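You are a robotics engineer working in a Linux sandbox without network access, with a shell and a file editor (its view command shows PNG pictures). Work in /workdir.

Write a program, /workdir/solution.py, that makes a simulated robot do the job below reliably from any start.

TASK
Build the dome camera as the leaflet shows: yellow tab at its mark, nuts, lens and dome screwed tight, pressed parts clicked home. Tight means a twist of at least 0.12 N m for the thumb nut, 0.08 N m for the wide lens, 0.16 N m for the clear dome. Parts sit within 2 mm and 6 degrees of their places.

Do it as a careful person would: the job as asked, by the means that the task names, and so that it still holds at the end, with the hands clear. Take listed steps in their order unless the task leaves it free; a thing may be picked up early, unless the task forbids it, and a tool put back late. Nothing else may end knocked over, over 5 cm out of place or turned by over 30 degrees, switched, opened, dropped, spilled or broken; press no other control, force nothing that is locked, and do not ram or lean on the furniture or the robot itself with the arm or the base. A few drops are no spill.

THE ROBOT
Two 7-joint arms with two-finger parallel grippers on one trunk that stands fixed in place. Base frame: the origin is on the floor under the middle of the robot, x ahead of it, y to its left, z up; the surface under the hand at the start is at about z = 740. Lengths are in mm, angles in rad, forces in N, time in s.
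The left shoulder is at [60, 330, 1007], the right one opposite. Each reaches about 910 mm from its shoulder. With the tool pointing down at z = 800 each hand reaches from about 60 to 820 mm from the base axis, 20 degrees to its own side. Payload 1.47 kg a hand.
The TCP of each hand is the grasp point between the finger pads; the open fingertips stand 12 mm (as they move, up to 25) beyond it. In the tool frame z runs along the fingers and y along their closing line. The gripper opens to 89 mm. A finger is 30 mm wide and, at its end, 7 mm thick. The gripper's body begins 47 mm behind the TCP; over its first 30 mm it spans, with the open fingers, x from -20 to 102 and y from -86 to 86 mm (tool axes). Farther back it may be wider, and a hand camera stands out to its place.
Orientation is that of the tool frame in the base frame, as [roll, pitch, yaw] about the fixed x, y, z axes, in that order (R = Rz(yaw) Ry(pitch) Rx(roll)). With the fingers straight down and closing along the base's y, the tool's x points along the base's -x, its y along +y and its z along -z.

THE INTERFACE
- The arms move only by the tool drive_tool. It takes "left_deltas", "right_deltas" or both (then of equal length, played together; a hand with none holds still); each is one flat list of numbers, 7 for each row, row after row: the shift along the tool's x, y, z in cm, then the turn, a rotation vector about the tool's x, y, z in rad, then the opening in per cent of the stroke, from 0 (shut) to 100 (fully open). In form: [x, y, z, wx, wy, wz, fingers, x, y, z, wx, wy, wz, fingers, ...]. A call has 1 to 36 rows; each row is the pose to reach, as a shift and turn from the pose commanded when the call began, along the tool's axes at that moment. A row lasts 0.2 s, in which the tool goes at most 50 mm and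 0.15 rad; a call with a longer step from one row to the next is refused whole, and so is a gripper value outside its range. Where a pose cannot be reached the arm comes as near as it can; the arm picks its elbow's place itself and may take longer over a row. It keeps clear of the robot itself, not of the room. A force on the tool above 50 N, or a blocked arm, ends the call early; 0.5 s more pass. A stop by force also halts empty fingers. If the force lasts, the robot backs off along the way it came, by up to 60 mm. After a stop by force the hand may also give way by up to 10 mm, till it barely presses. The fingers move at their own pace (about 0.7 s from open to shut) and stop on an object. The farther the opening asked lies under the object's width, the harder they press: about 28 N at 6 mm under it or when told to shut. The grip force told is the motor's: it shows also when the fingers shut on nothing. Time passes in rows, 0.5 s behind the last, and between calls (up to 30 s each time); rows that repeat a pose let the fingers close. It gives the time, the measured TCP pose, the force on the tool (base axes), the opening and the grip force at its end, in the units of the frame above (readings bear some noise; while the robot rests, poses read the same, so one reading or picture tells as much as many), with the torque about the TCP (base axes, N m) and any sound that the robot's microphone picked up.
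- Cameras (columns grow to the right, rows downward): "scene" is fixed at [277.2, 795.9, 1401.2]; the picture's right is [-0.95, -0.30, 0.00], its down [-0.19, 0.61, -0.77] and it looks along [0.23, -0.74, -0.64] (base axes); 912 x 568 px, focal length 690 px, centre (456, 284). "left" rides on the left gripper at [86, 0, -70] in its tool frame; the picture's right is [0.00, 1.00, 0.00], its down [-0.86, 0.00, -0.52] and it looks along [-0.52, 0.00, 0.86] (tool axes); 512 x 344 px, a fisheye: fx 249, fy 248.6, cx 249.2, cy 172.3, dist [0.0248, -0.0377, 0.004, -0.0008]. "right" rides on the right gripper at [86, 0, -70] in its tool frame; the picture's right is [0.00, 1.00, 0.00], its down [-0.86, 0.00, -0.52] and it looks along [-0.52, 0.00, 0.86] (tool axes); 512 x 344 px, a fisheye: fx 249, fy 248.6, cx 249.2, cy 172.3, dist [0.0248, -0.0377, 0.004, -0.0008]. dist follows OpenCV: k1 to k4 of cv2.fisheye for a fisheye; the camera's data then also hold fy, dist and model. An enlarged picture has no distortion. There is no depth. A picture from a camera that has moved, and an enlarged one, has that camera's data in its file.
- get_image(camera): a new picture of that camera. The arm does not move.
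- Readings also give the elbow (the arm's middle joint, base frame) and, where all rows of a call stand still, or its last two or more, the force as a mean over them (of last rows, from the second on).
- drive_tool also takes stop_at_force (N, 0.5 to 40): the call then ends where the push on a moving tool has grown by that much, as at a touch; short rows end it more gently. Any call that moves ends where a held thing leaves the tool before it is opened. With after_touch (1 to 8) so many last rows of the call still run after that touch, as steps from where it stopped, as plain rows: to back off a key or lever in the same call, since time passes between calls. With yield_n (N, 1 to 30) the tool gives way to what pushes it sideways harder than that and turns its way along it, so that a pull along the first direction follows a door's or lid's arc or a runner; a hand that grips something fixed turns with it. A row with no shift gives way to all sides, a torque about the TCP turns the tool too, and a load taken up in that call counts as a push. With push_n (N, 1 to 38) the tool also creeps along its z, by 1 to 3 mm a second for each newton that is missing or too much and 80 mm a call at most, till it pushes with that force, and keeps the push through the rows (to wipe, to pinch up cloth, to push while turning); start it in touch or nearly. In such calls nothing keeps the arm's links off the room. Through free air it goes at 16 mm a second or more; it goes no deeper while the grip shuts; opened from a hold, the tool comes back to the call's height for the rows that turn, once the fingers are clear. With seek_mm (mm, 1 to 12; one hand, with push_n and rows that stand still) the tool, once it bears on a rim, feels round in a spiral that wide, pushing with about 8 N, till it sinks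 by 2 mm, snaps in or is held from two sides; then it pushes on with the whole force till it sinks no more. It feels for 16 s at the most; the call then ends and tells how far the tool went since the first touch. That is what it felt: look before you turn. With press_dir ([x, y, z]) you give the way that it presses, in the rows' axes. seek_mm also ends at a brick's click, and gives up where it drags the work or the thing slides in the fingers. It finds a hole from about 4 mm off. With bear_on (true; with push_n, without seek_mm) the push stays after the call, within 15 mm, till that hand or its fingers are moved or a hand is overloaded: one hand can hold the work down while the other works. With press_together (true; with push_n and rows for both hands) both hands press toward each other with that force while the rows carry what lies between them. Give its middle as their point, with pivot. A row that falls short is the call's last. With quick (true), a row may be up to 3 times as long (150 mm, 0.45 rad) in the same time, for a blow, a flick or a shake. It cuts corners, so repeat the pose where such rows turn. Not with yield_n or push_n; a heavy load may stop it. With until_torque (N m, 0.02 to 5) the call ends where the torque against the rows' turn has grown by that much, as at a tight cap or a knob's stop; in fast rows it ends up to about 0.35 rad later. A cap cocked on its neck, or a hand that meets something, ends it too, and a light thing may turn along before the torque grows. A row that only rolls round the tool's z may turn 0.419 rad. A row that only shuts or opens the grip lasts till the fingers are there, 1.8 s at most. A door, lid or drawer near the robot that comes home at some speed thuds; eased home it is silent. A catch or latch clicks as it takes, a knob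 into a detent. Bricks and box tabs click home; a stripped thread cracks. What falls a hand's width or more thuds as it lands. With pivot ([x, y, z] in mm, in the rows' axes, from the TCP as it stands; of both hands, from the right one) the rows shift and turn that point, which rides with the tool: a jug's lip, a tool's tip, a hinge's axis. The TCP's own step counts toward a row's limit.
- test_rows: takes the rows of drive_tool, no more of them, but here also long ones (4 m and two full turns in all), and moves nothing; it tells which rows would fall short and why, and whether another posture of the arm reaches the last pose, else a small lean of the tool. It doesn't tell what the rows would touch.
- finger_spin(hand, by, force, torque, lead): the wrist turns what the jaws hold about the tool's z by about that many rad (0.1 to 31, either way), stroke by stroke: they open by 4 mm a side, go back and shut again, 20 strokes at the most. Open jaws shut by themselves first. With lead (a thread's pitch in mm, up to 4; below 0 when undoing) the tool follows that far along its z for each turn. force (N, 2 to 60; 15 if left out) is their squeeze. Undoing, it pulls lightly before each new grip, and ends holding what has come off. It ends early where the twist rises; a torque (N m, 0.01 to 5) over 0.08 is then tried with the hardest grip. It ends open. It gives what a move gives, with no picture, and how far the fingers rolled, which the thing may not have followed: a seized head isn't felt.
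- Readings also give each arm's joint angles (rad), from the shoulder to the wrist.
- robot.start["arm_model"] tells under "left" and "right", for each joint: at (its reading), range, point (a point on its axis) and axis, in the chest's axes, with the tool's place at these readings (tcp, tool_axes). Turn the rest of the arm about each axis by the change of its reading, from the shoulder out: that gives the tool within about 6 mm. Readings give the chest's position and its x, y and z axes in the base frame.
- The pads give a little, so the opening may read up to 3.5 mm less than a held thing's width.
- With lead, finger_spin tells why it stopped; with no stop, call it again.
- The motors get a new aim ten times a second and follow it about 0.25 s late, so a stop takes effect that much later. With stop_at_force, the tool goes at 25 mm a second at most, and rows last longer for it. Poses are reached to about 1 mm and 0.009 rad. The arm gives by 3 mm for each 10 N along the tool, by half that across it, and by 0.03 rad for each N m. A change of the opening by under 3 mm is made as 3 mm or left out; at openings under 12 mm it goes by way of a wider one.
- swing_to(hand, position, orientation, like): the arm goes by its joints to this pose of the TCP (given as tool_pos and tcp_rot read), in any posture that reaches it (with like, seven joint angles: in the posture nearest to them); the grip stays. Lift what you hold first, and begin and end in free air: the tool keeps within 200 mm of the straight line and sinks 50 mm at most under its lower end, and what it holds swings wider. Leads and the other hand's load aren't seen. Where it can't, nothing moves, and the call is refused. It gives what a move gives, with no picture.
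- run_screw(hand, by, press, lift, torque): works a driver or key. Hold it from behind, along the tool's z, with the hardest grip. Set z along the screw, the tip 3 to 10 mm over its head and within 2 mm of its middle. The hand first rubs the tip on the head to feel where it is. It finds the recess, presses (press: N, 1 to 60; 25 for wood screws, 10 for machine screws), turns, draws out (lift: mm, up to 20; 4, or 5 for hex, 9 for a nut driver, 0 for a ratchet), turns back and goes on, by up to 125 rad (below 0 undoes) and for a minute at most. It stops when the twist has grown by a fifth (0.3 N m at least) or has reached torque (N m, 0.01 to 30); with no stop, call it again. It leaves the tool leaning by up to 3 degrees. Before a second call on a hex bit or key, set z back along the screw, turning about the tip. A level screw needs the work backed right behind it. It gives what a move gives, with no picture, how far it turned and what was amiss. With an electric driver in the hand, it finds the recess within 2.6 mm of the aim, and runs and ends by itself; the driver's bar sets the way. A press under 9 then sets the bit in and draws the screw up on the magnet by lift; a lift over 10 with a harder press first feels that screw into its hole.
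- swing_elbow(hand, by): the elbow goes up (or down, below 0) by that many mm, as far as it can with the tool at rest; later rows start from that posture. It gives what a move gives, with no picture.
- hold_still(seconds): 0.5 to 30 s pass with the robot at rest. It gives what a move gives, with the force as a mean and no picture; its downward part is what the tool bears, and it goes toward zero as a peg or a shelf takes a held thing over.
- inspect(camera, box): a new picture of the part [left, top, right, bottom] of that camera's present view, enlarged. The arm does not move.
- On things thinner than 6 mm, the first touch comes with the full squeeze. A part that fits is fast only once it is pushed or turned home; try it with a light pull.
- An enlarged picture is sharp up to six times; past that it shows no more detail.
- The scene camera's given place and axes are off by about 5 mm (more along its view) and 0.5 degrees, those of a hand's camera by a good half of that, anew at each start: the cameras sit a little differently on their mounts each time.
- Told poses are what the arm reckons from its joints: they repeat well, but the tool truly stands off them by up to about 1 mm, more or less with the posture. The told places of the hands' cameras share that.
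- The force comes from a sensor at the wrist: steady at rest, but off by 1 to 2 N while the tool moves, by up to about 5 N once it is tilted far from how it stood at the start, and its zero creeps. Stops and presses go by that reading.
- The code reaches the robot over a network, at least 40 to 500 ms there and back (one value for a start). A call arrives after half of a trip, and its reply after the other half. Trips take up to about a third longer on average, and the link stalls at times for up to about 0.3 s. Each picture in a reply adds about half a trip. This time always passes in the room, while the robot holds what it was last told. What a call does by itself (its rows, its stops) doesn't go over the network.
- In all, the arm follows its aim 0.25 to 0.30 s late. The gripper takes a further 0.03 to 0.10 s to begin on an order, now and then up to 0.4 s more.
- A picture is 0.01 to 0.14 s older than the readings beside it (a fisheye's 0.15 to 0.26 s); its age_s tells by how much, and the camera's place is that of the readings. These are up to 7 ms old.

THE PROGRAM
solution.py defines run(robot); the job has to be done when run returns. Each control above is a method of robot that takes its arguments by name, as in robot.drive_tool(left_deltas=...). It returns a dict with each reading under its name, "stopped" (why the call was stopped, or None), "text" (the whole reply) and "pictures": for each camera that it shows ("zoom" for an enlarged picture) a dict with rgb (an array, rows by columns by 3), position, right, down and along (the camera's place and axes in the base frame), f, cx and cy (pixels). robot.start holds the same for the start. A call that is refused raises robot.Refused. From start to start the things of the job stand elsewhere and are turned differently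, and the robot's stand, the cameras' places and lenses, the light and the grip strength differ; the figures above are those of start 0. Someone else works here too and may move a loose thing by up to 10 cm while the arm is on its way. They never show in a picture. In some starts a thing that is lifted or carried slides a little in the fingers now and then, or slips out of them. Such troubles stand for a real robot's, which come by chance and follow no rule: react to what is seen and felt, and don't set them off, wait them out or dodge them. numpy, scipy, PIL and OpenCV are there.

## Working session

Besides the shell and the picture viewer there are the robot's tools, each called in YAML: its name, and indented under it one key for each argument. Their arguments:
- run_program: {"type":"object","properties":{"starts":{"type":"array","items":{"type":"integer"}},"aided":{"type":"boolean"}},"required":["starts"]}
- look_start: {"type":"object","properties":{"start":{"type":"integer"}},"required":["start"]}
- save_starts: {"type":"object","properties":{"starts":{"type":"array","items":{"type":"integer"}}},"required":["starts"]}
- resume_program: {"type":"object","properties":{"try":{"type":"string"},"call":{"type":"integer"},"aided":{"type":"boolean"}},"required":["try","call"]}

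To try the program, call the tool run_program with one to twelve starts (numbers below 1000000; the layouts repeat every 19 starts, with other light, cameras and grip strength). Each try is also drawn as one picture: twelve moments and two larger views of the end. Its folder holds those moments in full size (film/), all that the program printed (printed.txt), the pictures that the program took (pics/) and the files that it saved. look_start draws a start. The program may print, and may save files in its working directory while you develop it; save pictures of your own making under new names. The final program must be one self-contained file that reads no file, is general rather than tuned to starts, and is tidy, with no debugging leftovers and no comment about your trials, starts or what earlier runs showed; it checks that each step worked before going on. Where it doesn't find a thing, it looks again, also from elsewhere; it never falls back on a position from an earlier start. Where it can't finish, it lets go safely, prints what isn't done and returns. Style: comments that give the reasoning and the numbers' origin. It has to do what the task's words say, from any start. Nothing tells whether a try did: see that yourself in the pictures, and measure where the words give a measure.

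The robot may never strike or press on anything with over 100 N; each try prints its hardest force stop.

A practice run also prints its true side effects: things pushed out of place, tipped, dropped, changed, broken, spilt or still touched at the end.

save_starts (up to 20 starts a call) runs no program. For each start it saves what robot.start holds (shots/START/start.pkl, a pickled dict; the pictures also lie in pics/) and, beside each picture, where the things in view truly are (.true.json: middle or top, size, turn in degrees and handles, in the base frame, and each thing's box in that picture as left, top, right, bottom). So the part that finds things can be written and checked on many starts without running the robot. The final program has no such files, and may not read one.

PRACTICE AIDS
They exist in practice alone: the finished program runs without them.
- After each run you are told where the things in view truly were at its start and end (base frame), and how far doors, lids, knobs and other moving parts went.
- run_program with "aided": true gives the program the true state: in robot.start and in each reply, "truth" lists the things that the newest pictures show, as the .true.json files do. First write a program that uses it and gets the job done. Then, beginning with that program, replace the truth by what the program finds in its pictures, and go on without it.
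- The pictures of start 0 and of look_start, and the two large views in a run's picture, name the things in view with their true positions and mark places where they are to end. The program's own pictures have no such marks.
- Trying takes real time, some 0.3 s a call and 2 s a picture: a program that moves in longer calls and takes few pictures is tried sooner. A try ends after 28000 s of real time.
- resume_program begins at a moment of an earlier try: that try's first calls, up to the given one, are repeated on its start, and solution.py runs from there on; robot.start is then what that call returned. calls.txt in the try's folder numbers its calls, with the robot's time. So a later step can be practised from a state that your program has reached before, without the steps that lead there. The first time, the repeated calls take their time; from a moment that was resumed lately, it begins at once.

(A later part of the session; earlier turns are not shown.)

```bash
cd /workdir && cat src/e_find.py src/f_bench.py
```

```text
# ----------------------------------------------------------------------------------------------
# Finding the trays, the leaflet and the parts
# ----------------------------------------------------------------------------------------------
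TABLE, TRAY_FLOOR, TRAY_RIM, TRAY_WALL = 740.0, 748.0, 757.0, 10.0
LEAFLET_LEAN = math.radians(27)
Thing = namedtuple("Thing", "kind pose score")


def tints_of(rgb):
    """A picture's colours as paints. The table and the trays show the local light, which is taken out."""
    logs = np.log(cv2.GaussianBlur(rgb, (0, 0), 0.7).astype(np.float32) + 12)
    tints = np.stack([logs[..., 0] - logs[..., 1], logs[..., 2] - logs[..., 1], logs.mean(-1)], -1)
    small = tints[::4, ::4]
    red = (small[..., 0] > 0.35) & (abs(small[..., 1]) < 0.25)
    blue = (small[..., 0] < -0.12) & (small[..., 1] > 0.08)
    weight = (red | blue).astype(np.float32)[..., None]
    light = (small - np.where(red[..., None], RED.tint, BLUE.tint)).astype(np.float32) * weight
    light = cv2.GaussianBlur(light, (0, 0), 12) / (cv2.GaussianBlur(weight, (0, 0), 12)[..., None] + 1e-3)
    return tints - cv2.resize(light, tints.shape[1::-1])


def plane(x_range, y_range, z, pace=1.0):
    x, y = np.meshgrid(np.arange(*x_range, pace), np.arange(*y_range, pace), indexing="ij")
    return np.stack([x, y, np.full_like(x, z)], -1)


def ring_kernel(inner, outer):
    half = math.ceil(outer)
    radius = np.hypot(*np.mgrid[-half:half + 1, -half:half + 1])
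    kernel = np.clip(np.minimum(radius - inner if inner else 1, outer - radius) + 0.5, 0, 1)
    return (kernel / kernel.sum()).astype(np.float32)


class Palette:
    """Tells how much places in a picture look like given paints."""

    def __init__(self, view):
        self.view, self.tints, self.maps = view.behind([]), tints_of(view.rgb), {}

    def likeness(self, points, paints):
        for paint in paints:
            if paint not in self.maps:
                self.maps[paint] = paint.likeness(self.tints)
        pixels = np.atleast_2d(self.view.project(points))
        pixels = pixels.reshape(len(pixels), -1, 2).astype(np.float32)
        found = [cv2.remap(self.maps[paint], pixels, None, cv2.INTER_LINEAR) for paint in paints]
        return np.max(found, 0).reshape(np.shape(points)[:-1])

    def merits(self, kind, poses):
        """How well a part's marks show at each of some poses."""
        return np.mean([self.likeness(np.array([p.outer(points) for p in poses]), [paint]).mean(1)
                        for points, paint in kind.marks], 0)

    def turned(self, kind, pose):
        """The part turned to where its marks show best."""
        poses = [Pose.upright(pose.at, yaw) for yaw in np.radians(np.arange(0, 360, 2))]
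        merits = self.merits(kind, poses)
        return poses[np.argmax(np.roll(merits, 2) + merits + np.roll(merits, -2))]

    def clear_around(self, kind, pose):
        """The share of bare ground in a band just outside the part's outline."""
        span = kind.radius + kind.height + 5
        cells = plane((-span, span), (-span, span), 0, span / 30).reshape(-1, 3) + pose.at
        inner, outer = (np.any([d.hides(self.view.eye, cells) for d in kind.drums(pose, m)], 0) for m in (1.2, 3.5))
        band = cells[outer & ~inner & self.view.sees(cells)]
        return self.likeness(band, GROUND).mean() if len(band) else 0.0

    def spots(self, kinds):
        """Places, between the table's and a tray's height, where a kind's rings of colour show."""
        middle = self.view.on_level(np.array(self.view.rgb.shape[1::-1]) / 2, TABLE)
        cells = plane((-200, 200), (-200, 200), (TABLE + TRAY_FLOOR) / 2) + (*middle[:2], 0)
        seen = self.view.sees(cells).astype(np.float32)

        def share(inner, outer, z, paints):
            kernel = ring_kernel(inner, outer)
            shown = seen * self.view.holds(self.view.project(cells + z * UP))
            found, whole = (cv2.filter2D(a, -1, kernel, borderType=cv2.BORDER_CONSTANT)
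                            for a in (shown * self.likeness(cells + z * UP, paints), shown))
            return np.maximum(found, 0) / np.maximum(whole, 0.8)

        for kind in kinds:
            # Seen at a slant, the part's flank reaches out by up to a third of its height.
            edge = kind.radius + 0.3 * kind.height + 1
            colours = np.prod([share(*zone) for zone in kind.zones], 0) ** (1 / len(kind.zones))
            score = colours * share(edge, edge + 3, kind.height / 2, GROUND)
            for _ in range(kind.count + 2):
                row, column = np.unravel_index(score.argmax(), score.shape)
                if score[row, column] < 0.33:
                    break
                yield kind, cells[row, column], colours[row, column]
                cv2.circle(score, (int(column), int(row)), int(1.8 * kind.radius), 0, -1)

    def things(self, kinds, floor):
        """Candidates for these kinds, scored by their colours, their size and their outline."""
        view = self.view
        for kind, spot, score in self.spots(kinds):
            top = kind.zones[0][2] * UP
            pose = Pose(view.on_level(view.project(spot + top), floor(spot) + top[2]) - top)
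            for _ in range(2 if kind.marks else 1):
                pose = self.turned(kind, pose) if kind.marks else pose
                pose = slide_onto(view, kind.shape, pose, 1.5 + 0.15 * kind.radius)
            fit = settle([(view, kind.shape)], pose, (3, 3, 0.3, 1e-3, 1e-3, 0.1 if kind.marks else 1e-3), (1.5, 0.8))
            if kind.marks:
                score *= min(1.0, 0.6 + self.merits(kind, [fit.pose])[0])
            yield Thing(kind, fit.pose, score * self.clear_around(kind, fit.pose) * math.sqrt(fit.support))


def choose(candidates, counts):
    """The best candidates that do not overlap, up to so many of each part. True ones score 0.3 to 0.95."""
    def votes(thing):
        """A wrong kind has a wrong height, so pictures from different sides disagree on its place."""
        agreeing = sorted(t.score for t in candidates if t.kind is thing.kind and apart(t.pose.at, thing.pose.at) < 3)
        return thing.score + 0.5 * sum(agreeing[-3:-1])

    chosen = []
    for thing in sorted((t for t in candidates if t.score > 0.25), key=votes, reverse=True):
        part = thing.kind.part
        if (sum(t.kind.part is part for t in chosen) < counts[part]
                and all(apart(t.pose.at, thing.pose.at) > t.kind.radius + thing.kind.radius - 6 for t in chosen)):
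            chosen.append(thing)
    return chosen


class Ground:
    """Where a set of pictures shows the bare trays and the bare table."""

    def __init__(self, views):
        self.views, self.masks = views, []
        for view in views:
            tints = tints_of(view.rgb)
            self.masks.append({paint: (paint.likeness(tints) > 0.5).astype(np.uint8) for paint in GROUND})

    def shows(self, cells, paint):
        found = np.zeros(cells.shape[:2], bool)
        for view, masks in zip(self.views, self.masks):
            found |= cv2.remap(masks[paint], view.project(cells).astype(np.float32), None, cv2.INTER_NEAREST) > 0
        return found

    @staticmethod
    def patches(mask, cells, least_area, width):
        """The points of each large patch in a mask, less its holes and all that is narrower than `width`."""
        pace = np.linalg.norm(cells[1, 0] - cells[0, 0])
        mask = mask.astype(np.uint8)
        cv2.drawContours(mask, cv2.findContours(mask, cv2.RETR_EXTERNAL, cv2.CHAIN_APPROX_SIMPLE)[0], -1, 1, -1)
        mask = cv2.morphologyEx(mask, cv2.MORPH_OPEN, np.ones((int(width / pace) | 1,) * 2, np.uint8))
        count, labels = cv2.connectedComponents(mask)
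        return [cells[labels == i] for i in range(1, count) if (labels == i).sum() * pace ** 2 > least_area]

    def trays(self):
        """A tray is red in some picture, and none shows the table through its rim or its foot."""
        cells = plane((200, 900), (-700, 700), TRAY_RIM, 2.0)
        mask = self.shows(cells, RED) & ~self.shows(cells, BLUE) & ~self.shows(cells - (TRAY_RIM - TABLE) * UP, BLUE)
        trays = []
        for points in self.patches(mask, cells, 150 ** 2, 60):
            middle, size, angle = cv2.minAreaRect(points[:, :2].astype(np.float32))
            half = np.array(size) / 2
            trays.append(Box(Pose.upright((*middle, 0), math.radians(angle)), (*-half, TABLE), (*half, TRAY_RIM)))
        return trays

    def leaflet(self):
        """The leaflet, as a slab that leans back from the straight front edge of a wide patch of paper."""
        cells = plane((550, 950), (-600, 600), TABLE, 2.0)
        seen = np.any([view.sees(cells) for view in self.views], 0)
        for points in self.patches(seen & ~self.shows(cells, RED) & ~self.shows(cells, BLUE), cells, 250 * 20, 16):
            ys = np.unique(points[:, 1])
            xs = np.array([points[points[:, 1] == y, 0].min() for y in ys])
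            lines = [np.polyfit(ys[[i, i + 60]], xs[[i, i + 60]], 1) for i in range(0, len(ys) - 60, 5)]
            edge = max((np.flatnonzero(np.abs(np.polyval(line, ys) - xs) < 4) for line in lines), key=len, default=[])
            if len(edge) > 100:
                slope, x = np.polyfit(ys[edge], xs[edge], 1)
                foot = Pose.upright((x, 0, TABLE), -math.atan(slope)) * Pose((0, 0, 0), turn((0, LEAFLET_LEAN, 0)))
                return [Box(foot, (0, ys[edge[0]] - 15, 0), (150, ys[edge[-1]] + 15, 320))]
        return []

    def table(self):
        """The outline of the table, as far as it is in the pictures."""
        cells = plane((150, 950), (-750, 750), TABLE, 5.0)
        patches = self.patches(self.shows(cells, RED) | self.shows(cells, BLUE), cells, 150 ** 2, 25)
        if not patches:
            raise Trouble("the table is not to be seen")
        return cv2.convexHull(np.concatenate(patches)[:, :2].astype(np.float32))


def tray_walls(tray):
    for axis in (0, 1):
        for end in (tray.low[axis], tray.high[axis] - TRAY_WALL):
            low, high = list(tray.low), list(tray.high)
            low[axis], high[axis] = end, end + TRAY_WALL
            yield Box(tray.pose, low, high)


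# ----------------------------------------------------------------------------------------------
# How each part is held, where it goes and how it is fastened
# ----------------------------------------------------------------------------------------------
TURNS = np.arange(24) * math.tau / 24
SPARE = 8.0  # the jaws open this much wider than a part
Grip = namedtuple("Grip", "width held toll")  # held: the part's pose in the tool frame


def grip_at(width, point, yaw=0.0, tilt=0.0, offset=0.0):
    """The grip that puts a point of the part between the fingertips, `offset` mm from their middle."""
    axes = tool_axes(yaw, tilt)
    held = Pose(point - axes @ (offset, 0, tip_depth(width)), axes).inverse()
    return Grip(width, held, (offset / 8) ** 2 + 10 * abs(tilt))


def grips_of(width, tips, yaws=(0.0,)):
    """Grips with the fingertips so high over a part's foot: off their middle near a wall, leaning to reach far."""
    ways = [(0, 0), *[(way * tilt, way * offset) for way in (1, -1)
                      for tilt, offset in ((0, 8), (0, 12), (0.2, 8), (0.35, 8))]]
    return [grip_at(width, max(tips, 1.5 + 7.5 * abs(tilt)) * UP, yaw, tilt, offset)
            for yaw in yaws for tilt, offset in ways]


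ENDS = (-math.pi / 2, math.pi / 2)
GRIPS = {
    SLEEVE: grips_of(13, 4.5), BOARD: grips_of(32, 14, TURNS), NUT: grips_of(15, 2.5),
    FLAT_CARD: grips_of(21.7, 1.5, ENDS) + grips_of(13.9, 1.5, (0, math.pi)), CARD: grips_of(21.7, 7.5, ENDS),
    CAPSULE: grips_of(14, 7), MICROPHONE: grips_of(11.8, 7), MODULE: grips_of(14, 11, ENDS), IR_RING: grips_of(25.6, 9.5),
    LENS: grips_of(30, 4.5), HOUSING: grips_of(54.3, 34.5), LINER: grips_of(53, 5), DOME: grips_of(59, 2),
    # The seal squashes, so one corner of the fingers takes it by the upper half of its wall.
    SEAL: [grip_at(2.4, np.array([0, y, 5.3]), 0, -math.pi / 4, -15.5) for y in (-17, 17)],
    # The base is wider than the jaws open: they take two of its studs, or later the board's column.
    BASE: [grip_at(apart(a, b) + 4.8, np.array([*np.add(a, b) / 2, 16.5]), heading(np.subtract(a, b)) + math.pi / 2)
           for a in STUDS for b in STUDS if a != b],
    DECK: [grip_at(32, 36 * UP, yaw) for yaw in TURNS],
}
# Taken at a slant of 55 degrees, the flat card can be tipped by 78 degrees, from where it falls on its edge.
TIPPING_GRIP = grip_at(21.7, np.array([0, -2.55, 1.3]), -math.pi / 2, math.radians(-55), -15.5)
TIPPED = Pose((0, 6.95, 0), turn((math.radians(-78), 0, 0))) * Pose((0, -6.95, 0))
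STOOD = Pose.upright((0, 10.2, 0), math.pi)

# A push fit: the fingertips, so far apart, press on the part so high over its foot. A silent one has no catch.
Push = namedtuple("Push", "gap z silent", defaults=(False,))
# How the other hand keeps the work from turning: its shut fingertips come from above, or else from the side, to a
# radius and a height, and bear on it with a lean and a force.
Hold = namedtuple("Hold", "radius z lean force sideways", defaults=(False,))
# A thread. The fingers turn it with their tips at height z and `offset` mm off its axis, by about `length` rad,
# till the twist reaches `snug`. They then tighten it to `tight`, a third or more over the task's figure, in steps
# of up to `pace` rad.
Thread = namedtuple("Thread", "width z offset length snug tight pace hold")
NUT_THREAD = Thread(15, 23.6, 9, 35, 0.06, 0.16, 0.35, Hold(29.5, 25.5, 0.52, 12))
# The lens would turn the infrared ring along, so that one is held, by the edge of its flange.
LENS_THREAD = Thread(30, 59, 0, 15, 0.05, 0.125, 0.3, Hold(22.4, 46.9, 0.79, 16, True))
DOME_THREAD = Thread(59, 44, 0, 16, 0.075, 0.23, 0.1, Hold(41, 37, 0.79, 18))
# Heights are those of the part's foot over the base's: it ends at `seat`, stands at `entry` if it misses its
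# way in, and sinks to `rest` under a light push.
Step = namedtuple("Step", "kind seat entry rest fastening", defaults=(None,))
STEPS = [
    *[Step(SLEEVE, (*stud, 4.6), STUD_TOP, 7) for stud in STUDS],
    Step(BOARD, (0, 0, 15), STUD_TOP, 15),
    *[Step(NUT, (*stud, 16.7), STUD_TOP, 22, NUT_THREAD) for stud in STUDS],
    Step(CARD, (0, -35.8, 16.7), 22, 17.3, Push(0, 14)),
    Step(CAPSULE, (*ORANGE_SOCKET, 17), 22, 17.5, Push(0, 12.8, True)),
    Step(MICROPHONE, (*WHITE_SOCKET, 17), 22, 17.5, Push(0, 13.5)),
    Step(MODULE, (0, 0, 41), 44.6, 41.7, Push(0, 20.2)),
    Step(IR_RING, (0, 0, 45), 62, 46, Push(28, 8)),
    Step(LENS, (0, 0, 53.5), 61, 56, LENS_THREAD),
    Step(SEAL, (0, 0, 53), 66, 60.5, Push(33, 9.5, True)),
    Step(HOUSING, (0, 0, 4), 10, 5, Push(58, 32)),
    Step(LINER, (0, 0, 41), 45, 42, Push(36, 23, True)),
    Step(DOME, (0, 0, 37), 46, 43, DOME_THREAD),
]


# ----------------------------------------------------------------------------------------------
# What stands where, and which grip has room
# ----------------------------------------------------------------------------------------------
Plan = namedtuple("Plan", "cost hand grip thing start goal")


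class Bench:
    def __init__(self):
        self.trays, self.leaflet, self.table = [], [], None
        self.loose, self.work = [], None
        self.fitted, self.finished = [], []  # the steps whose parts are on the work, and are also fastened
        self.failures = []

    @property
    def stage(self):
        kinds = [step.kind for step in self.fitted]
        return SHELL if HOUSING in kinds else DECK if BOARD in kinds else BASE

    def floor(self, point):
        in_tray = any(tray.distance(np.array([*point[:2], TRAY_FLOOR])) < -5 for tray in self.trays)
        return TRAY_FLOOR if in_tray else TABLE

    def learn(self, views):
        """Takes all places from a set of pictures; gives the kinds that are wanted but not found."""
        ground = Ground(views)
        self.trays, self.leaflet, self.table = ground.trays(), ground.leaflet(), ground.table()
        counts = {kind: kind.count - sum(step.kind is kind for step in self.fitted) for kind in [*PARTS, self.stage]}
        kinds = [kind for kind in [*POSTURES, self.stage] if counts[kind.part]]
        things = choose([thing for view in views for thing in Palette(view).things(kinds, self.floor)], counts)
        self.loose = [thing for thing in things if thing.kind is not self.stage]
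        self.work = next((thing.pose for thing in things if thing.kind is self.stage), None)
        return [kind for kind in counts if sum(thing.kind.part is kind for thing in things) < counts[kind]]

    def forget(self, thing):
        self.loose = [other for other in self.loose if other is not thing]

    @contextlib.contextmanager
    def leaving_out(self, thing):
        loose = self.loose
        self.forget(thing)
        yield
        self.loose = loose

    def work_shape(self):
        """The work's outline, with the small parts on it as things that hide some of it."""
        bulk = [(x + step.seat[0], y + step.seat[1], radius - 0.1, step.seat[2], step.seat[2] + top)
                for step in self.fitted if step.kind not in (BOARD, HOUSING) for radius, top, x, y in step.kind.body]
        # Once the nuts are down, they show best how the board is turned.
        nuts = [rim._replace(z=rim.z + step.seat[2], at=step.seat[:2]) for rim in NUT.shape.edges[:2]
                for step in self.finished if step.kind is NUT and self.stage is DECK]
        return Shape([*self.stage.shape.edges, *nuts], [*self.stage.shape.bulk, *bulk])

    def solids(self, without=None):
        """All that stands on the table, but for the leaflet and one thing."""
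        solids = [wall for tray in self.trays for wall in tray_walls(tray)]
        solids += [drum for thing in self.loose if thing is not without for drum in thing.kind.drums(thing.pose)]
        if self.work and not (without and without.kind is self.stage):
            solids += BASE.drums(self.work)
            solids += [drum for step in self.fitted for drum in step.kind.drums(self.work * Pose(step.seat))]
        return solids

    def top_along(self, start, end, radius):
        """The height of the tallest thing within a radius of a straight way."""
        way = np.linspace(start, end, 40)
        tops = [max(map(self.floor, way))]
        for solid in self.solids():
            way[:, 2] = top = solid.pose.at[2] + np.ravel(solid.high)[-1]
            if solid.distance(way).min() < radius:
                tops.append(top)
        return max(tops)

    def off_leaflet(self, tool):
        """The pose, drawn back from the leaflet as far as the hand needs to turn round (its body is 135 mm long)."""
        for slab in self.leaflet:
            lack = 145 - slab.distance(tool.at + 47 * UP)
            if lack > 0:
                tool = tool.shifted(-lack / math.cos(LEAFLET_LEAN) * level(slab.pose.yaw))
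        return tool

    def crowding(self, tools, gap, solids):
        """For each pose, how much the fingers lack of 6 mm of room, and the hand's body of 16 mm."""
        fingers, body = hand_points(gap)
        points = np.array([tool.outer(np.r_[fingers, body]) for tool in tools])
        wanted = np.r_[np.full(len(fingers), 6.0), np.full(len(body), 16.0)]
        near = [solid for solid in solids if solid.distance(tools[0].at) < 220]
        return sum((np.maximum(wanted - solid.distance(points), 0).max(1) ** 2 for solid in [*near, *self.leaflet]),
                   np.zeros(len(tools)))

    def costs(self, hand, grip, poses, solids):
        """What speaks against holding a part at each of some poses, those that have failed before included."""
        tools = [pose * grip.held.inverse() for pose in poses]
        failed = [sum(side == hand.side and apart(tool.at, old.at) < 20 and abs(wrap(yaw_of(tool) - yaw_of(old))) < 0.5
                      for side, old in self.failures) for tool in tools]
        return self.crowding(tools, grip.width + SPARE, solids) + [hand.effort(t) for t in tools] + 25 * np.array(failed)

    def plan(self, thing, goals, hands, grips):
        """The best hand and grip to take a thing to one of some poses. A round thing counts as turned any way."""
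        starts = [thing.pose] if thing.kind.marks else [Pose.upright(thing.pose.at, yaw) for yaw in TURNS]
        solids, plans = self.solids(thing), []
        for hand in hands:
            for grip in grips:
                first, second = (self.costs(hand, grip, poses, solids) for poses in (starts, goals))
                wrists = [[hand.wrist_at(pose * grip.held.inverse()) for pose in poses] for poses in (starts, goals)]
                # Of ways that are equally good, that with the least turning is the quickest.
                cost = first[:, None] + second + 0.3 * np.abs(np.subtract.outer(*wrists)) + grip.toll
                i, j = np.unravel_index(cost.argmin(), cost.shape)
                plans.append(Plan(cost[i, j], hand, grip, thing, starts[i], goals[j]))
        return min(plans, key=lambda plan: plan.cost)

    def unease(self, spots, thing, hands):
        """What speaks against places for a thing: too little room, the leaflet, or a bad reach for either hand."""
        points = spots * (1, 1, 0) + (TRAY_FLOOR + 1) * UP
        room = np.min([solid.distance(points) for solid in self.solids(thing)]
                      + [[cv2.pointPolygonTest(self.table, (x, y), True) for x, y, _ in spots]], 0) - thing.kind.radius
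        reaches = np.array([np.linalg.norm((spots - hand.shoulder)[:, :2], axis=1) for hand in hands])
        # A hand that leans in to hold the work cannot fold its arm any closer than 500 mm.
        nearest = 500 if thing.kind is self.stage else 0
        lacks = [(30 - room) / 3, *(reaches - 630) / 5, *(nearest - reaches) / 5,
                 *[(120 - slab.distance(points)) / 5 for slab in self.leaflet]]
        return (np.maximum(lacks, 0) ** 2).sum(0)

    def free_spots(self, thing, hands, within=math.inf):
        """Places for a thing that both hands reach, the best and then the nearest first."""
        spots = plane((350, 640), (-400, 401), TABLE, 10.0).reshape(-1, 3)
        ways = np.linalg.norm(spots - thing.pose.at, axis=1)
        order = np.argsort(self.unease(spots, thing, hands) + 0.01 * ways)
        return [np.array([*spot[:2], self.floor(spot)]) for spot in spots[order[ways[order] < within][:300]]]
```

```bash
cd /workdir && sed -n 1,300p src/g_job.py
```

```text
# ----------------------------------------------------------------------------------------------
# Looking, taking and putting down
# ----------------------------------------------------------------------------------------------
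Load = namedtuple("Load", "kind width held origin")
# From 960 mm a picture covers 300 mm ahead by 320 mm across. The second round looks between the first one's places.
SURVEY_ROUNDS = ([(336, 120), (486, 120), (650, 120), (650, 420), (486, 420), (336, 420)],
                 [(400, 20), (570, 20), (570, 270), (570, 520), (400, 520), (400, 270)])


class Worker:
    def __init__(self, robot):
        self.link = Link(robot)
        self.hands = [Hand(self.link, side) for side in ("left", "right")]
        self.bench = Bench()

    def other(self, hand):
        return self.hands[hand is self.hands[0]]

    def safe_height(self, hand, start, end):
        """The TCP's height at which a hand and its load pass 12 mm over what stands between two poses."""
        def over(points, radius):
            return self.bench.top_along(start.at, end.at, radius) + 12 - min((points @ p.axes[2]).min() for p in (start, end))

        fingers, body = hand_points(min(hand.gap, hand.opening))
        if hand.load:
            # A load is carried low, so that it does not fall far if it slips.
            lowest = np.r_[fingers, hand.load.held.outer(circle(0, 0, 0, hand.load.kind.radius))]
            return max(over(lowest, np.linalg.norm(lowest[:, :2], axis=1).max() + 20), over(body, 200))
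        # An empty hand also clears the tallest loose part, wherever someone may have put it.
        return max(over(fingers, 80), over(body, 200), TRAY_FLOOR + DOME.height + 33)

    def move_over(self, hand, tool):
        """Takes a hand over all things and round the leaflet, till it hangs over a pose."""
        hand.straighten()
        for _ in range(2):
            start, stops = hand.pose, [tool]
            if abs(hand.wrist_at(tool) - hand.wrist_at(start)) > 0.3:
                stops[:0] = [self.bench.off_leaflet(p) for p in (start, tool) if self.bench.off_leaflet(p) is not p]
            for stop in stops:
                stop = stop.at_height(max(stop.at[2], self.safe_height(hand, stop, stop)))
                arrived = hand.travel(stop, self.safe_height(hand, hand.pose, stop), 24 if hand.load else 45)
            hand.straighten()
            if arrived:
                return
        self.bench.failures.append((hand.side, tool))
        raise Trouble(f"the {hand.side} hand does not reach its place")

    def park(self, hand):
        spot = np.array([380.0, 380.0 * hand.outward, 980.0])
        if np.linalg.norm(hand.pose.at - spot) > 30:
            yaw = yaw_of(hand.pose) + hand.azimuth(spot) - hand.azimuth(hand.pose.at)
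            self.move_over(hand, Pose(spot, tool_axes(yaw - hand.outward * 0.4 * hand.wrist)))

    def approach(self, hand, tool):
        self.park(self.other(hand))
        self.move_over(hand, tool)

    def survey(self):
        """Looks over the whole table; a second time, from other places, if something is missing."""
        bench, views = self.bench, []
        for places in SURVEY_ROUNDS:
            for hand in self.hands:
                self.park(self.other(hand))
                for x, y in places:
                    hand.opening = STROKE
                    hand.straighten()
                    hand.travel(hand.hanging(x, hand.outward * y, 960), 960)
                    views.append(hand.view((121, 0, 377, 220)))
                    if hand.mount is MOUNT:
                        hand.calibrate()
                        views[-1].camera = views[-1].tool * hand.mount
            if not bench.learn(views):
                break
        if not bench.work:
            raise Trouble(f"the {bench.stage.name} is not to be seen")
        if bench.stage.marks:
            bench.work = self.find_part(self.visit_work(), Thing(bench.stage, bench.work, 1), bench.work)

    def visit_work(self):
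        """Brings the nearer hand over the work."""
        hand = min(self.hands, key=lambda h: apart(h.shoulder, self.bench.work.at))
        hand.opening = STROKE
        self.approach(hand, hand.hanging(*self.bench.work.at[:2], 0))
        return hand

    def find_work(self, hand, stud=(0, 0, 0)):
        """Measures where the work stands now. It is light, so each step shifts it or swings it round a stud."""
        bench, shape = self.bench, self.bench.work_shape()
        pose = bench.work.at_height(bench.floor(bench.work.at))
        view = hand.look(pose.at + 15 * UP, 68)
        if hand.load:
            view = view.behind(hand.load.kind.drums(view.tool * hand.load.held, 1.0))
        if bench.stage.marks:
            guesses = [pose.swung(pose.outer(stud), angle) for angle in np.linspace(-0.4, 0.4, 11)]
        else:
            # The housing stands up to 3 mm high till it has clicked.
            guesses = [pose.shifted(z * UP) for z in range(4)]
        pose = best_of(view, shape, [slide_onto(view, shape, guess, 3.5 if any(stud) else 10) for guess in guesses])
        if bench.stage.marks and not any(stud):
            pose = turn_onto(view, shape, pose, 0.06)
        fit = settle([(view, shape)], pose, (5, 5, 0.3, 1e-3, 1e-3, 0.05 if bench.stage.marks else 1e-3))
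        if fit.support < 0.4:
            raise Trouble(f"the {bench.stage.name} is not where it was")
        bench.work = Pose.upright(fit.pose.at, fit.pose.yaw)
        return bench.work

    def find_part(self, hand, thing, pose):
        """Measures a part from close by. From afar glare may have belied its turn, so it is tried all ways round."""
        bench, kind = self.bench, thing.kind
        shape = bench.work_shape() if kind is bench.stage else kind.shape
        near = [solid for solid in bench.solids(thing) if solid.distance(pose.at) < kind.radius + 40]
        view = hand.look(pose.at + kind.height / 2 * UP, kind.radius + 14).behind(near)

        def fit_from(guess):
            guess = slide_onto(view, shape, guess, 7)
            guess = turn_onto(view, shape, guess, 0.3) if kind.marks else guess
            return settle([(view, shape)], guess, (5, 5, 0.4, 1e-3, 1e-3, 0.1 if kind.marks else 1e-3))

        pose = pose.at_height(bench.floor(pose.at))
        fit = fit_from(pose)
        # The card on its edge is alike from both sides.
        if kind.marks and kind is not CARD:
            palette = Palette(view)
            guesses = [palette.turned(kind, fit.pose), *(pose.swung(pose.at, angle) for angle in TURNS[6::6])]
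            fits = [fit, *map(fit_from, guesses)]
            # Two of the three studs fit at a wrong turn too, so the colours count as well as the outline.
            merits = 0.5 * palette.merits(kind, [f.pose for f in fits]) + [f.support + 0.05 * (f is fit) for f in fits]
            fit = fits[merits.argmax()]
        if fit.support < 0.4:
            raise Trouble(f"the {kind.name} is not where it was")
        return Pose.upright(fit.pose.at, fit.pose.yaw)

    def find_load(self, hand):
        """Measures how the held part sits between the fingers."""
        load, kind = hand.load, hand.load.kind
        if not hand.holds(load.width):
            raise Trouble(f"the {kind.name} is no longer in the hand")
        view = hand.look((hand.pose * load.held).at + kind.height / 2 * UP, kind.radius + 10)
        prior = view.tool * load.held
        slack = (1, 1, 0.4, 0.02, 0.02, 0.04 if kind is BOARD else 1e-3)
        fit = settle([(view, kind.shape)], slide_onto(view, kind.shape, prior, 2.5), slack, prior=prior)
        if fit.support < 0.35 or apart(fit.pose.at, prior.at) > 2:
            raise Trouble(f"the {kind.name} has slid in the fingers")
        held = Pose(view.tool.inner(fit.pose.at), load.held.axes @ turn(wrap(fit.pose.yaw - prior.yaw) * UP))
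        hand.load = load._replace(held=held)

    def close_on(self, hand, tool, width):
        """Goes down round a part of this width and shuts the jaws on it."""
        hand.go(tool.at_height(hand.pose.at[2]))
        if hand.lower(tool, 5) < 1.5:
            hand.settle_at(tool, 0.7)
            hand.set_gap(0)
            if hand.holds(width):
                return
        self.bench.failures.append((hand.side, tool))
        raise Trouble("the fingers do not get round the part")

    def pick(self, plan):
        hand, grip, thing = plan.hand, plan.grip, plan.thing
        hand.opening = grip.width + SPARE
        self.approach(hand, plan.start * grip.held.inverse())
        pose = self.find_work(hand) if thing.kind is self.bench.stage else self.find_part(hand, thing, plan.start)
        if abs(wrap(pose.yaw - plan.start.yaw)) > 0.45 and thing.kind is not self.bench.stage:
            self.bench.forget(thing)
            self.bench.loose.append(thing._replace(pose=pose))
            raise ChangeOfPlan(f"the {thing.kind.name} is turned another way than it seemed")
        self.close_on(hand, pose * grip.held.inverse(), grip.width)
        # The jaws centre the part between them; along their pads it stays where it was seen.
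        seen = hand.pose.inner(pose.at)
        hand.load = Load(thing.kind, grip.width, Pose((seen[0], grip.held.at[1], seen[2]), grip.held.axes), pose)
        self.bench.forget(thing)

    def let_go(self, hand, width):
        hand.set_gap(width + SPARE)
        hand.load = None
        hand.go(hand.pose.at_height(max(hand.pose.at[2], self.safe_height(hand, hand.pose, hand.pose))), 12)

    def put_down(self, hand, pose):
        tool = pose * hand.load.held.inverse()
        self.move_over(hand, tool)
        hand.lower(tool.shifted(4 * UP), 4)
        hand.lower(tool.shifted(-3 * UP), 1.2, 5)
        self.let_go(hand, hand.load.width)

    def relay(self, plan):
        """Moves a loose part to another place on the table."""
        self.pick(plan)
        self.put_down(plan.hand, plan.goal)
        self.bench.loose.append(plan.thing._replace(pose=plan.goal))
        return self.bench.loose[-1]

    def withdraw(self):
        """Puts back what a hand carries, lets go of all else, and parks both hands."""
        for hand in self.hands:
            if hand.load and hand.holds(hand.load.width):
                with contextlib.suppress(Trouble):
                    self.put_down(hand, hand.load.origin)
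            hand.load = None
            if hand.pose.at[2] < 900:
                hand.set_gap(hand.gap + SPARE if hand.gap > 1.2 else 0)
                hand.go(hand.pose * Pose((0, 0, -45)), 12)
        for hand in self.hands:
            with contextlib.suppress(Trouble):
                self.park(hand)


# ----------------------------------------------------------------------------------------------
# The steps of the leaflet
# ----------------------------------------------------------------------------------------------
PECKS = [np.zeros(3), *circle(0, 0, 0, 0.7, 6), *circle(0, 0, 0, 1.4, 8)]
SWING = 1.1  # rad to either side: any farther, and a finger that turns a nut meets the board's column


class Builder(Worker):
    def best_plan(self, things, goals, hands):
        """A part is built in with the fingers upright, if it has such a grip."""
        kind = things[0].kind
        grips = [grip for grip in GRIPS[kind] if grip.held.lean < 0.1] or GRIPS[kind]
        return min((self.bench.plan(thing, goals, hands, grips) for thing in things), key=lambda plan: plan.cost)

    def loose(self, kind):
        things = [thing for thing in self.bench.loose if thing.kind.part is kind]
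        if not things:
            raise Trouble(f"no {kind.name} is to be seen")
        return things

    def bring_near(self, kind, goals):
        """Plans a part's way to the work. One that is far off or hemmed in is first moved to a free spot."""
        things = [self.stand_card(thing) if thing.kind is FLAT_CARD else thing for thing in self.loose(kind)]
        direct = self.best_plan(things, goals, self.hands)
        spot = self.bench.free_spots(direct.thing, self.hands)[0]
        with self.bench.leaving_out(direct.thing):
            moved = [Thing(kind, Pose.upright(spot, yaw), 1) for yaw in (TURNS[::4] if kind.marks else [0])]
            onward = self.best_plan(moved, goals, self.hands)
        ends = [onward.thing.pose] if kind.marks else [Pose.upright(spot, yaw) for yaw in TURNS]
        relay = min((self.bench.plan(thing, ends, self.hands, GRIPS[kind]) for thing in things), key=lambda p: p.cost)
        if relay.cost + onward.cost > direct.cost - 15:
            return direct
        return self.best_plan([self.relay(relay)], goals, self.hands)

    def stand_card(self, thing):
        """Lays the card with its lower edge away from a shoulder, where there is room, and tips it onto that edge."""
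        bench, solids = self.bench, self.bench.solids(thing)
        options = [(hand, Pose.upright(spot, hand.azimuth(spot) - math.pi / 2))
                   for spot in bench.free_spots(thing, self.hands)[::10] for hand in self.hands]
        hand, pose = min(options, key=lambda o: bench.costs(o[0], TIPPING_GRIP, [o[1], o[1] * TIPPED], solids).sum())
        thing = self.relay(bench.plan(thing, [pose], self.hands, GRIPS[FLAT_CARD]))
        self.pick(Plan(0, hand, TIPPING_GRIP, thing, thing.pose, None))
        flat = hand.load.origin
        self.put_down(hand, flat * TIPPED)
        bench.loose.append(Thing(CARD, flat * STOOD, 1))
        return bench.loose[-1]

    def work_spot(self, within):
        """The best place on the bare table for the work, and how much better it is than the present one."""
        bench = self.bench
        thing = Thing(bench.stage, bench.work, 1)
        spots = [spot for spot in bench.free_spots(thing, self.hands, within) if spot[2] == TABLE]
        spots = np.array([bench.work.at, *spots[:1]])
        unease = bench.unease(spots, thing, self.hands)
        return spots[unease.argmin()], unease[0] - unease.min()

    def place_base(self):
        """Moves the base to where both hands reach it with room to spare, unless it stands there already."""
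        bench = self.bench
        spot, gain = self.work_spot(math.inf)
        if gain > 15:
            goals = [Pose.upright(spot, yaw) for yaw in TURNS]
            plan = bench.plan(Thing(BASE, bench.work, 1), goals, self.hands, GRIPS[BASE])
            self.pick(plan)
            bench.work = None
            self.put_down(plan.hand, plan.goal)
            bench.work = plan.goal

    def screw_side(self, hand):
        """The side of the work from which a hand screws: the other hand then has room to come in from opposite."""
        return hand.azimuth(self.bench.work.at) + 1.35 * hand.outward

    def present(self, hand, step):
        """Turns the work on the table, by the board's column, till a nut's stud is on this hand's side."""
        bench = self.bench
        yaw = self.screw_side(hand) - heading(step.seat)
        if step.kind is NUT and abs(wrap(bench.work.yaw - yaw)) > 0.3:
            goal = Pose.upright(self.work_spot(25)[0], yaw)
            self.pick(bench.plan(Thing(DECK, bench.work, 1), [goal], [hand], GRIPS[DECK]))
            held, width, hand.load = hand.load.held, hand.load.width, None
            hand.travel((goal * held.inverse()).at_height(hand.pose.at[2]), hand.pose.at[2], 10)
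            bench.work = hand.pose * held
            self.let_go(hand, width)
            self.find_work(hand)

    def screw_axis(self, hand, step):
        """A frame on a thread's axis; its x points to the side from which the hand works."""
        work = self.bench.work
        axis = work.outer((*step.seat[:2], 0))
        return Pose.upright(axis, heading(axis - work.at) if step.kind is NUT else self.screw_side(hand))

    def put_on(self, step):
        """Fetches a step's part and sets it into its place; gives the hand that did it."""
        bench, kind, screwed = self.bench, step.kind, isinstance(step.fastening, Thread)
```

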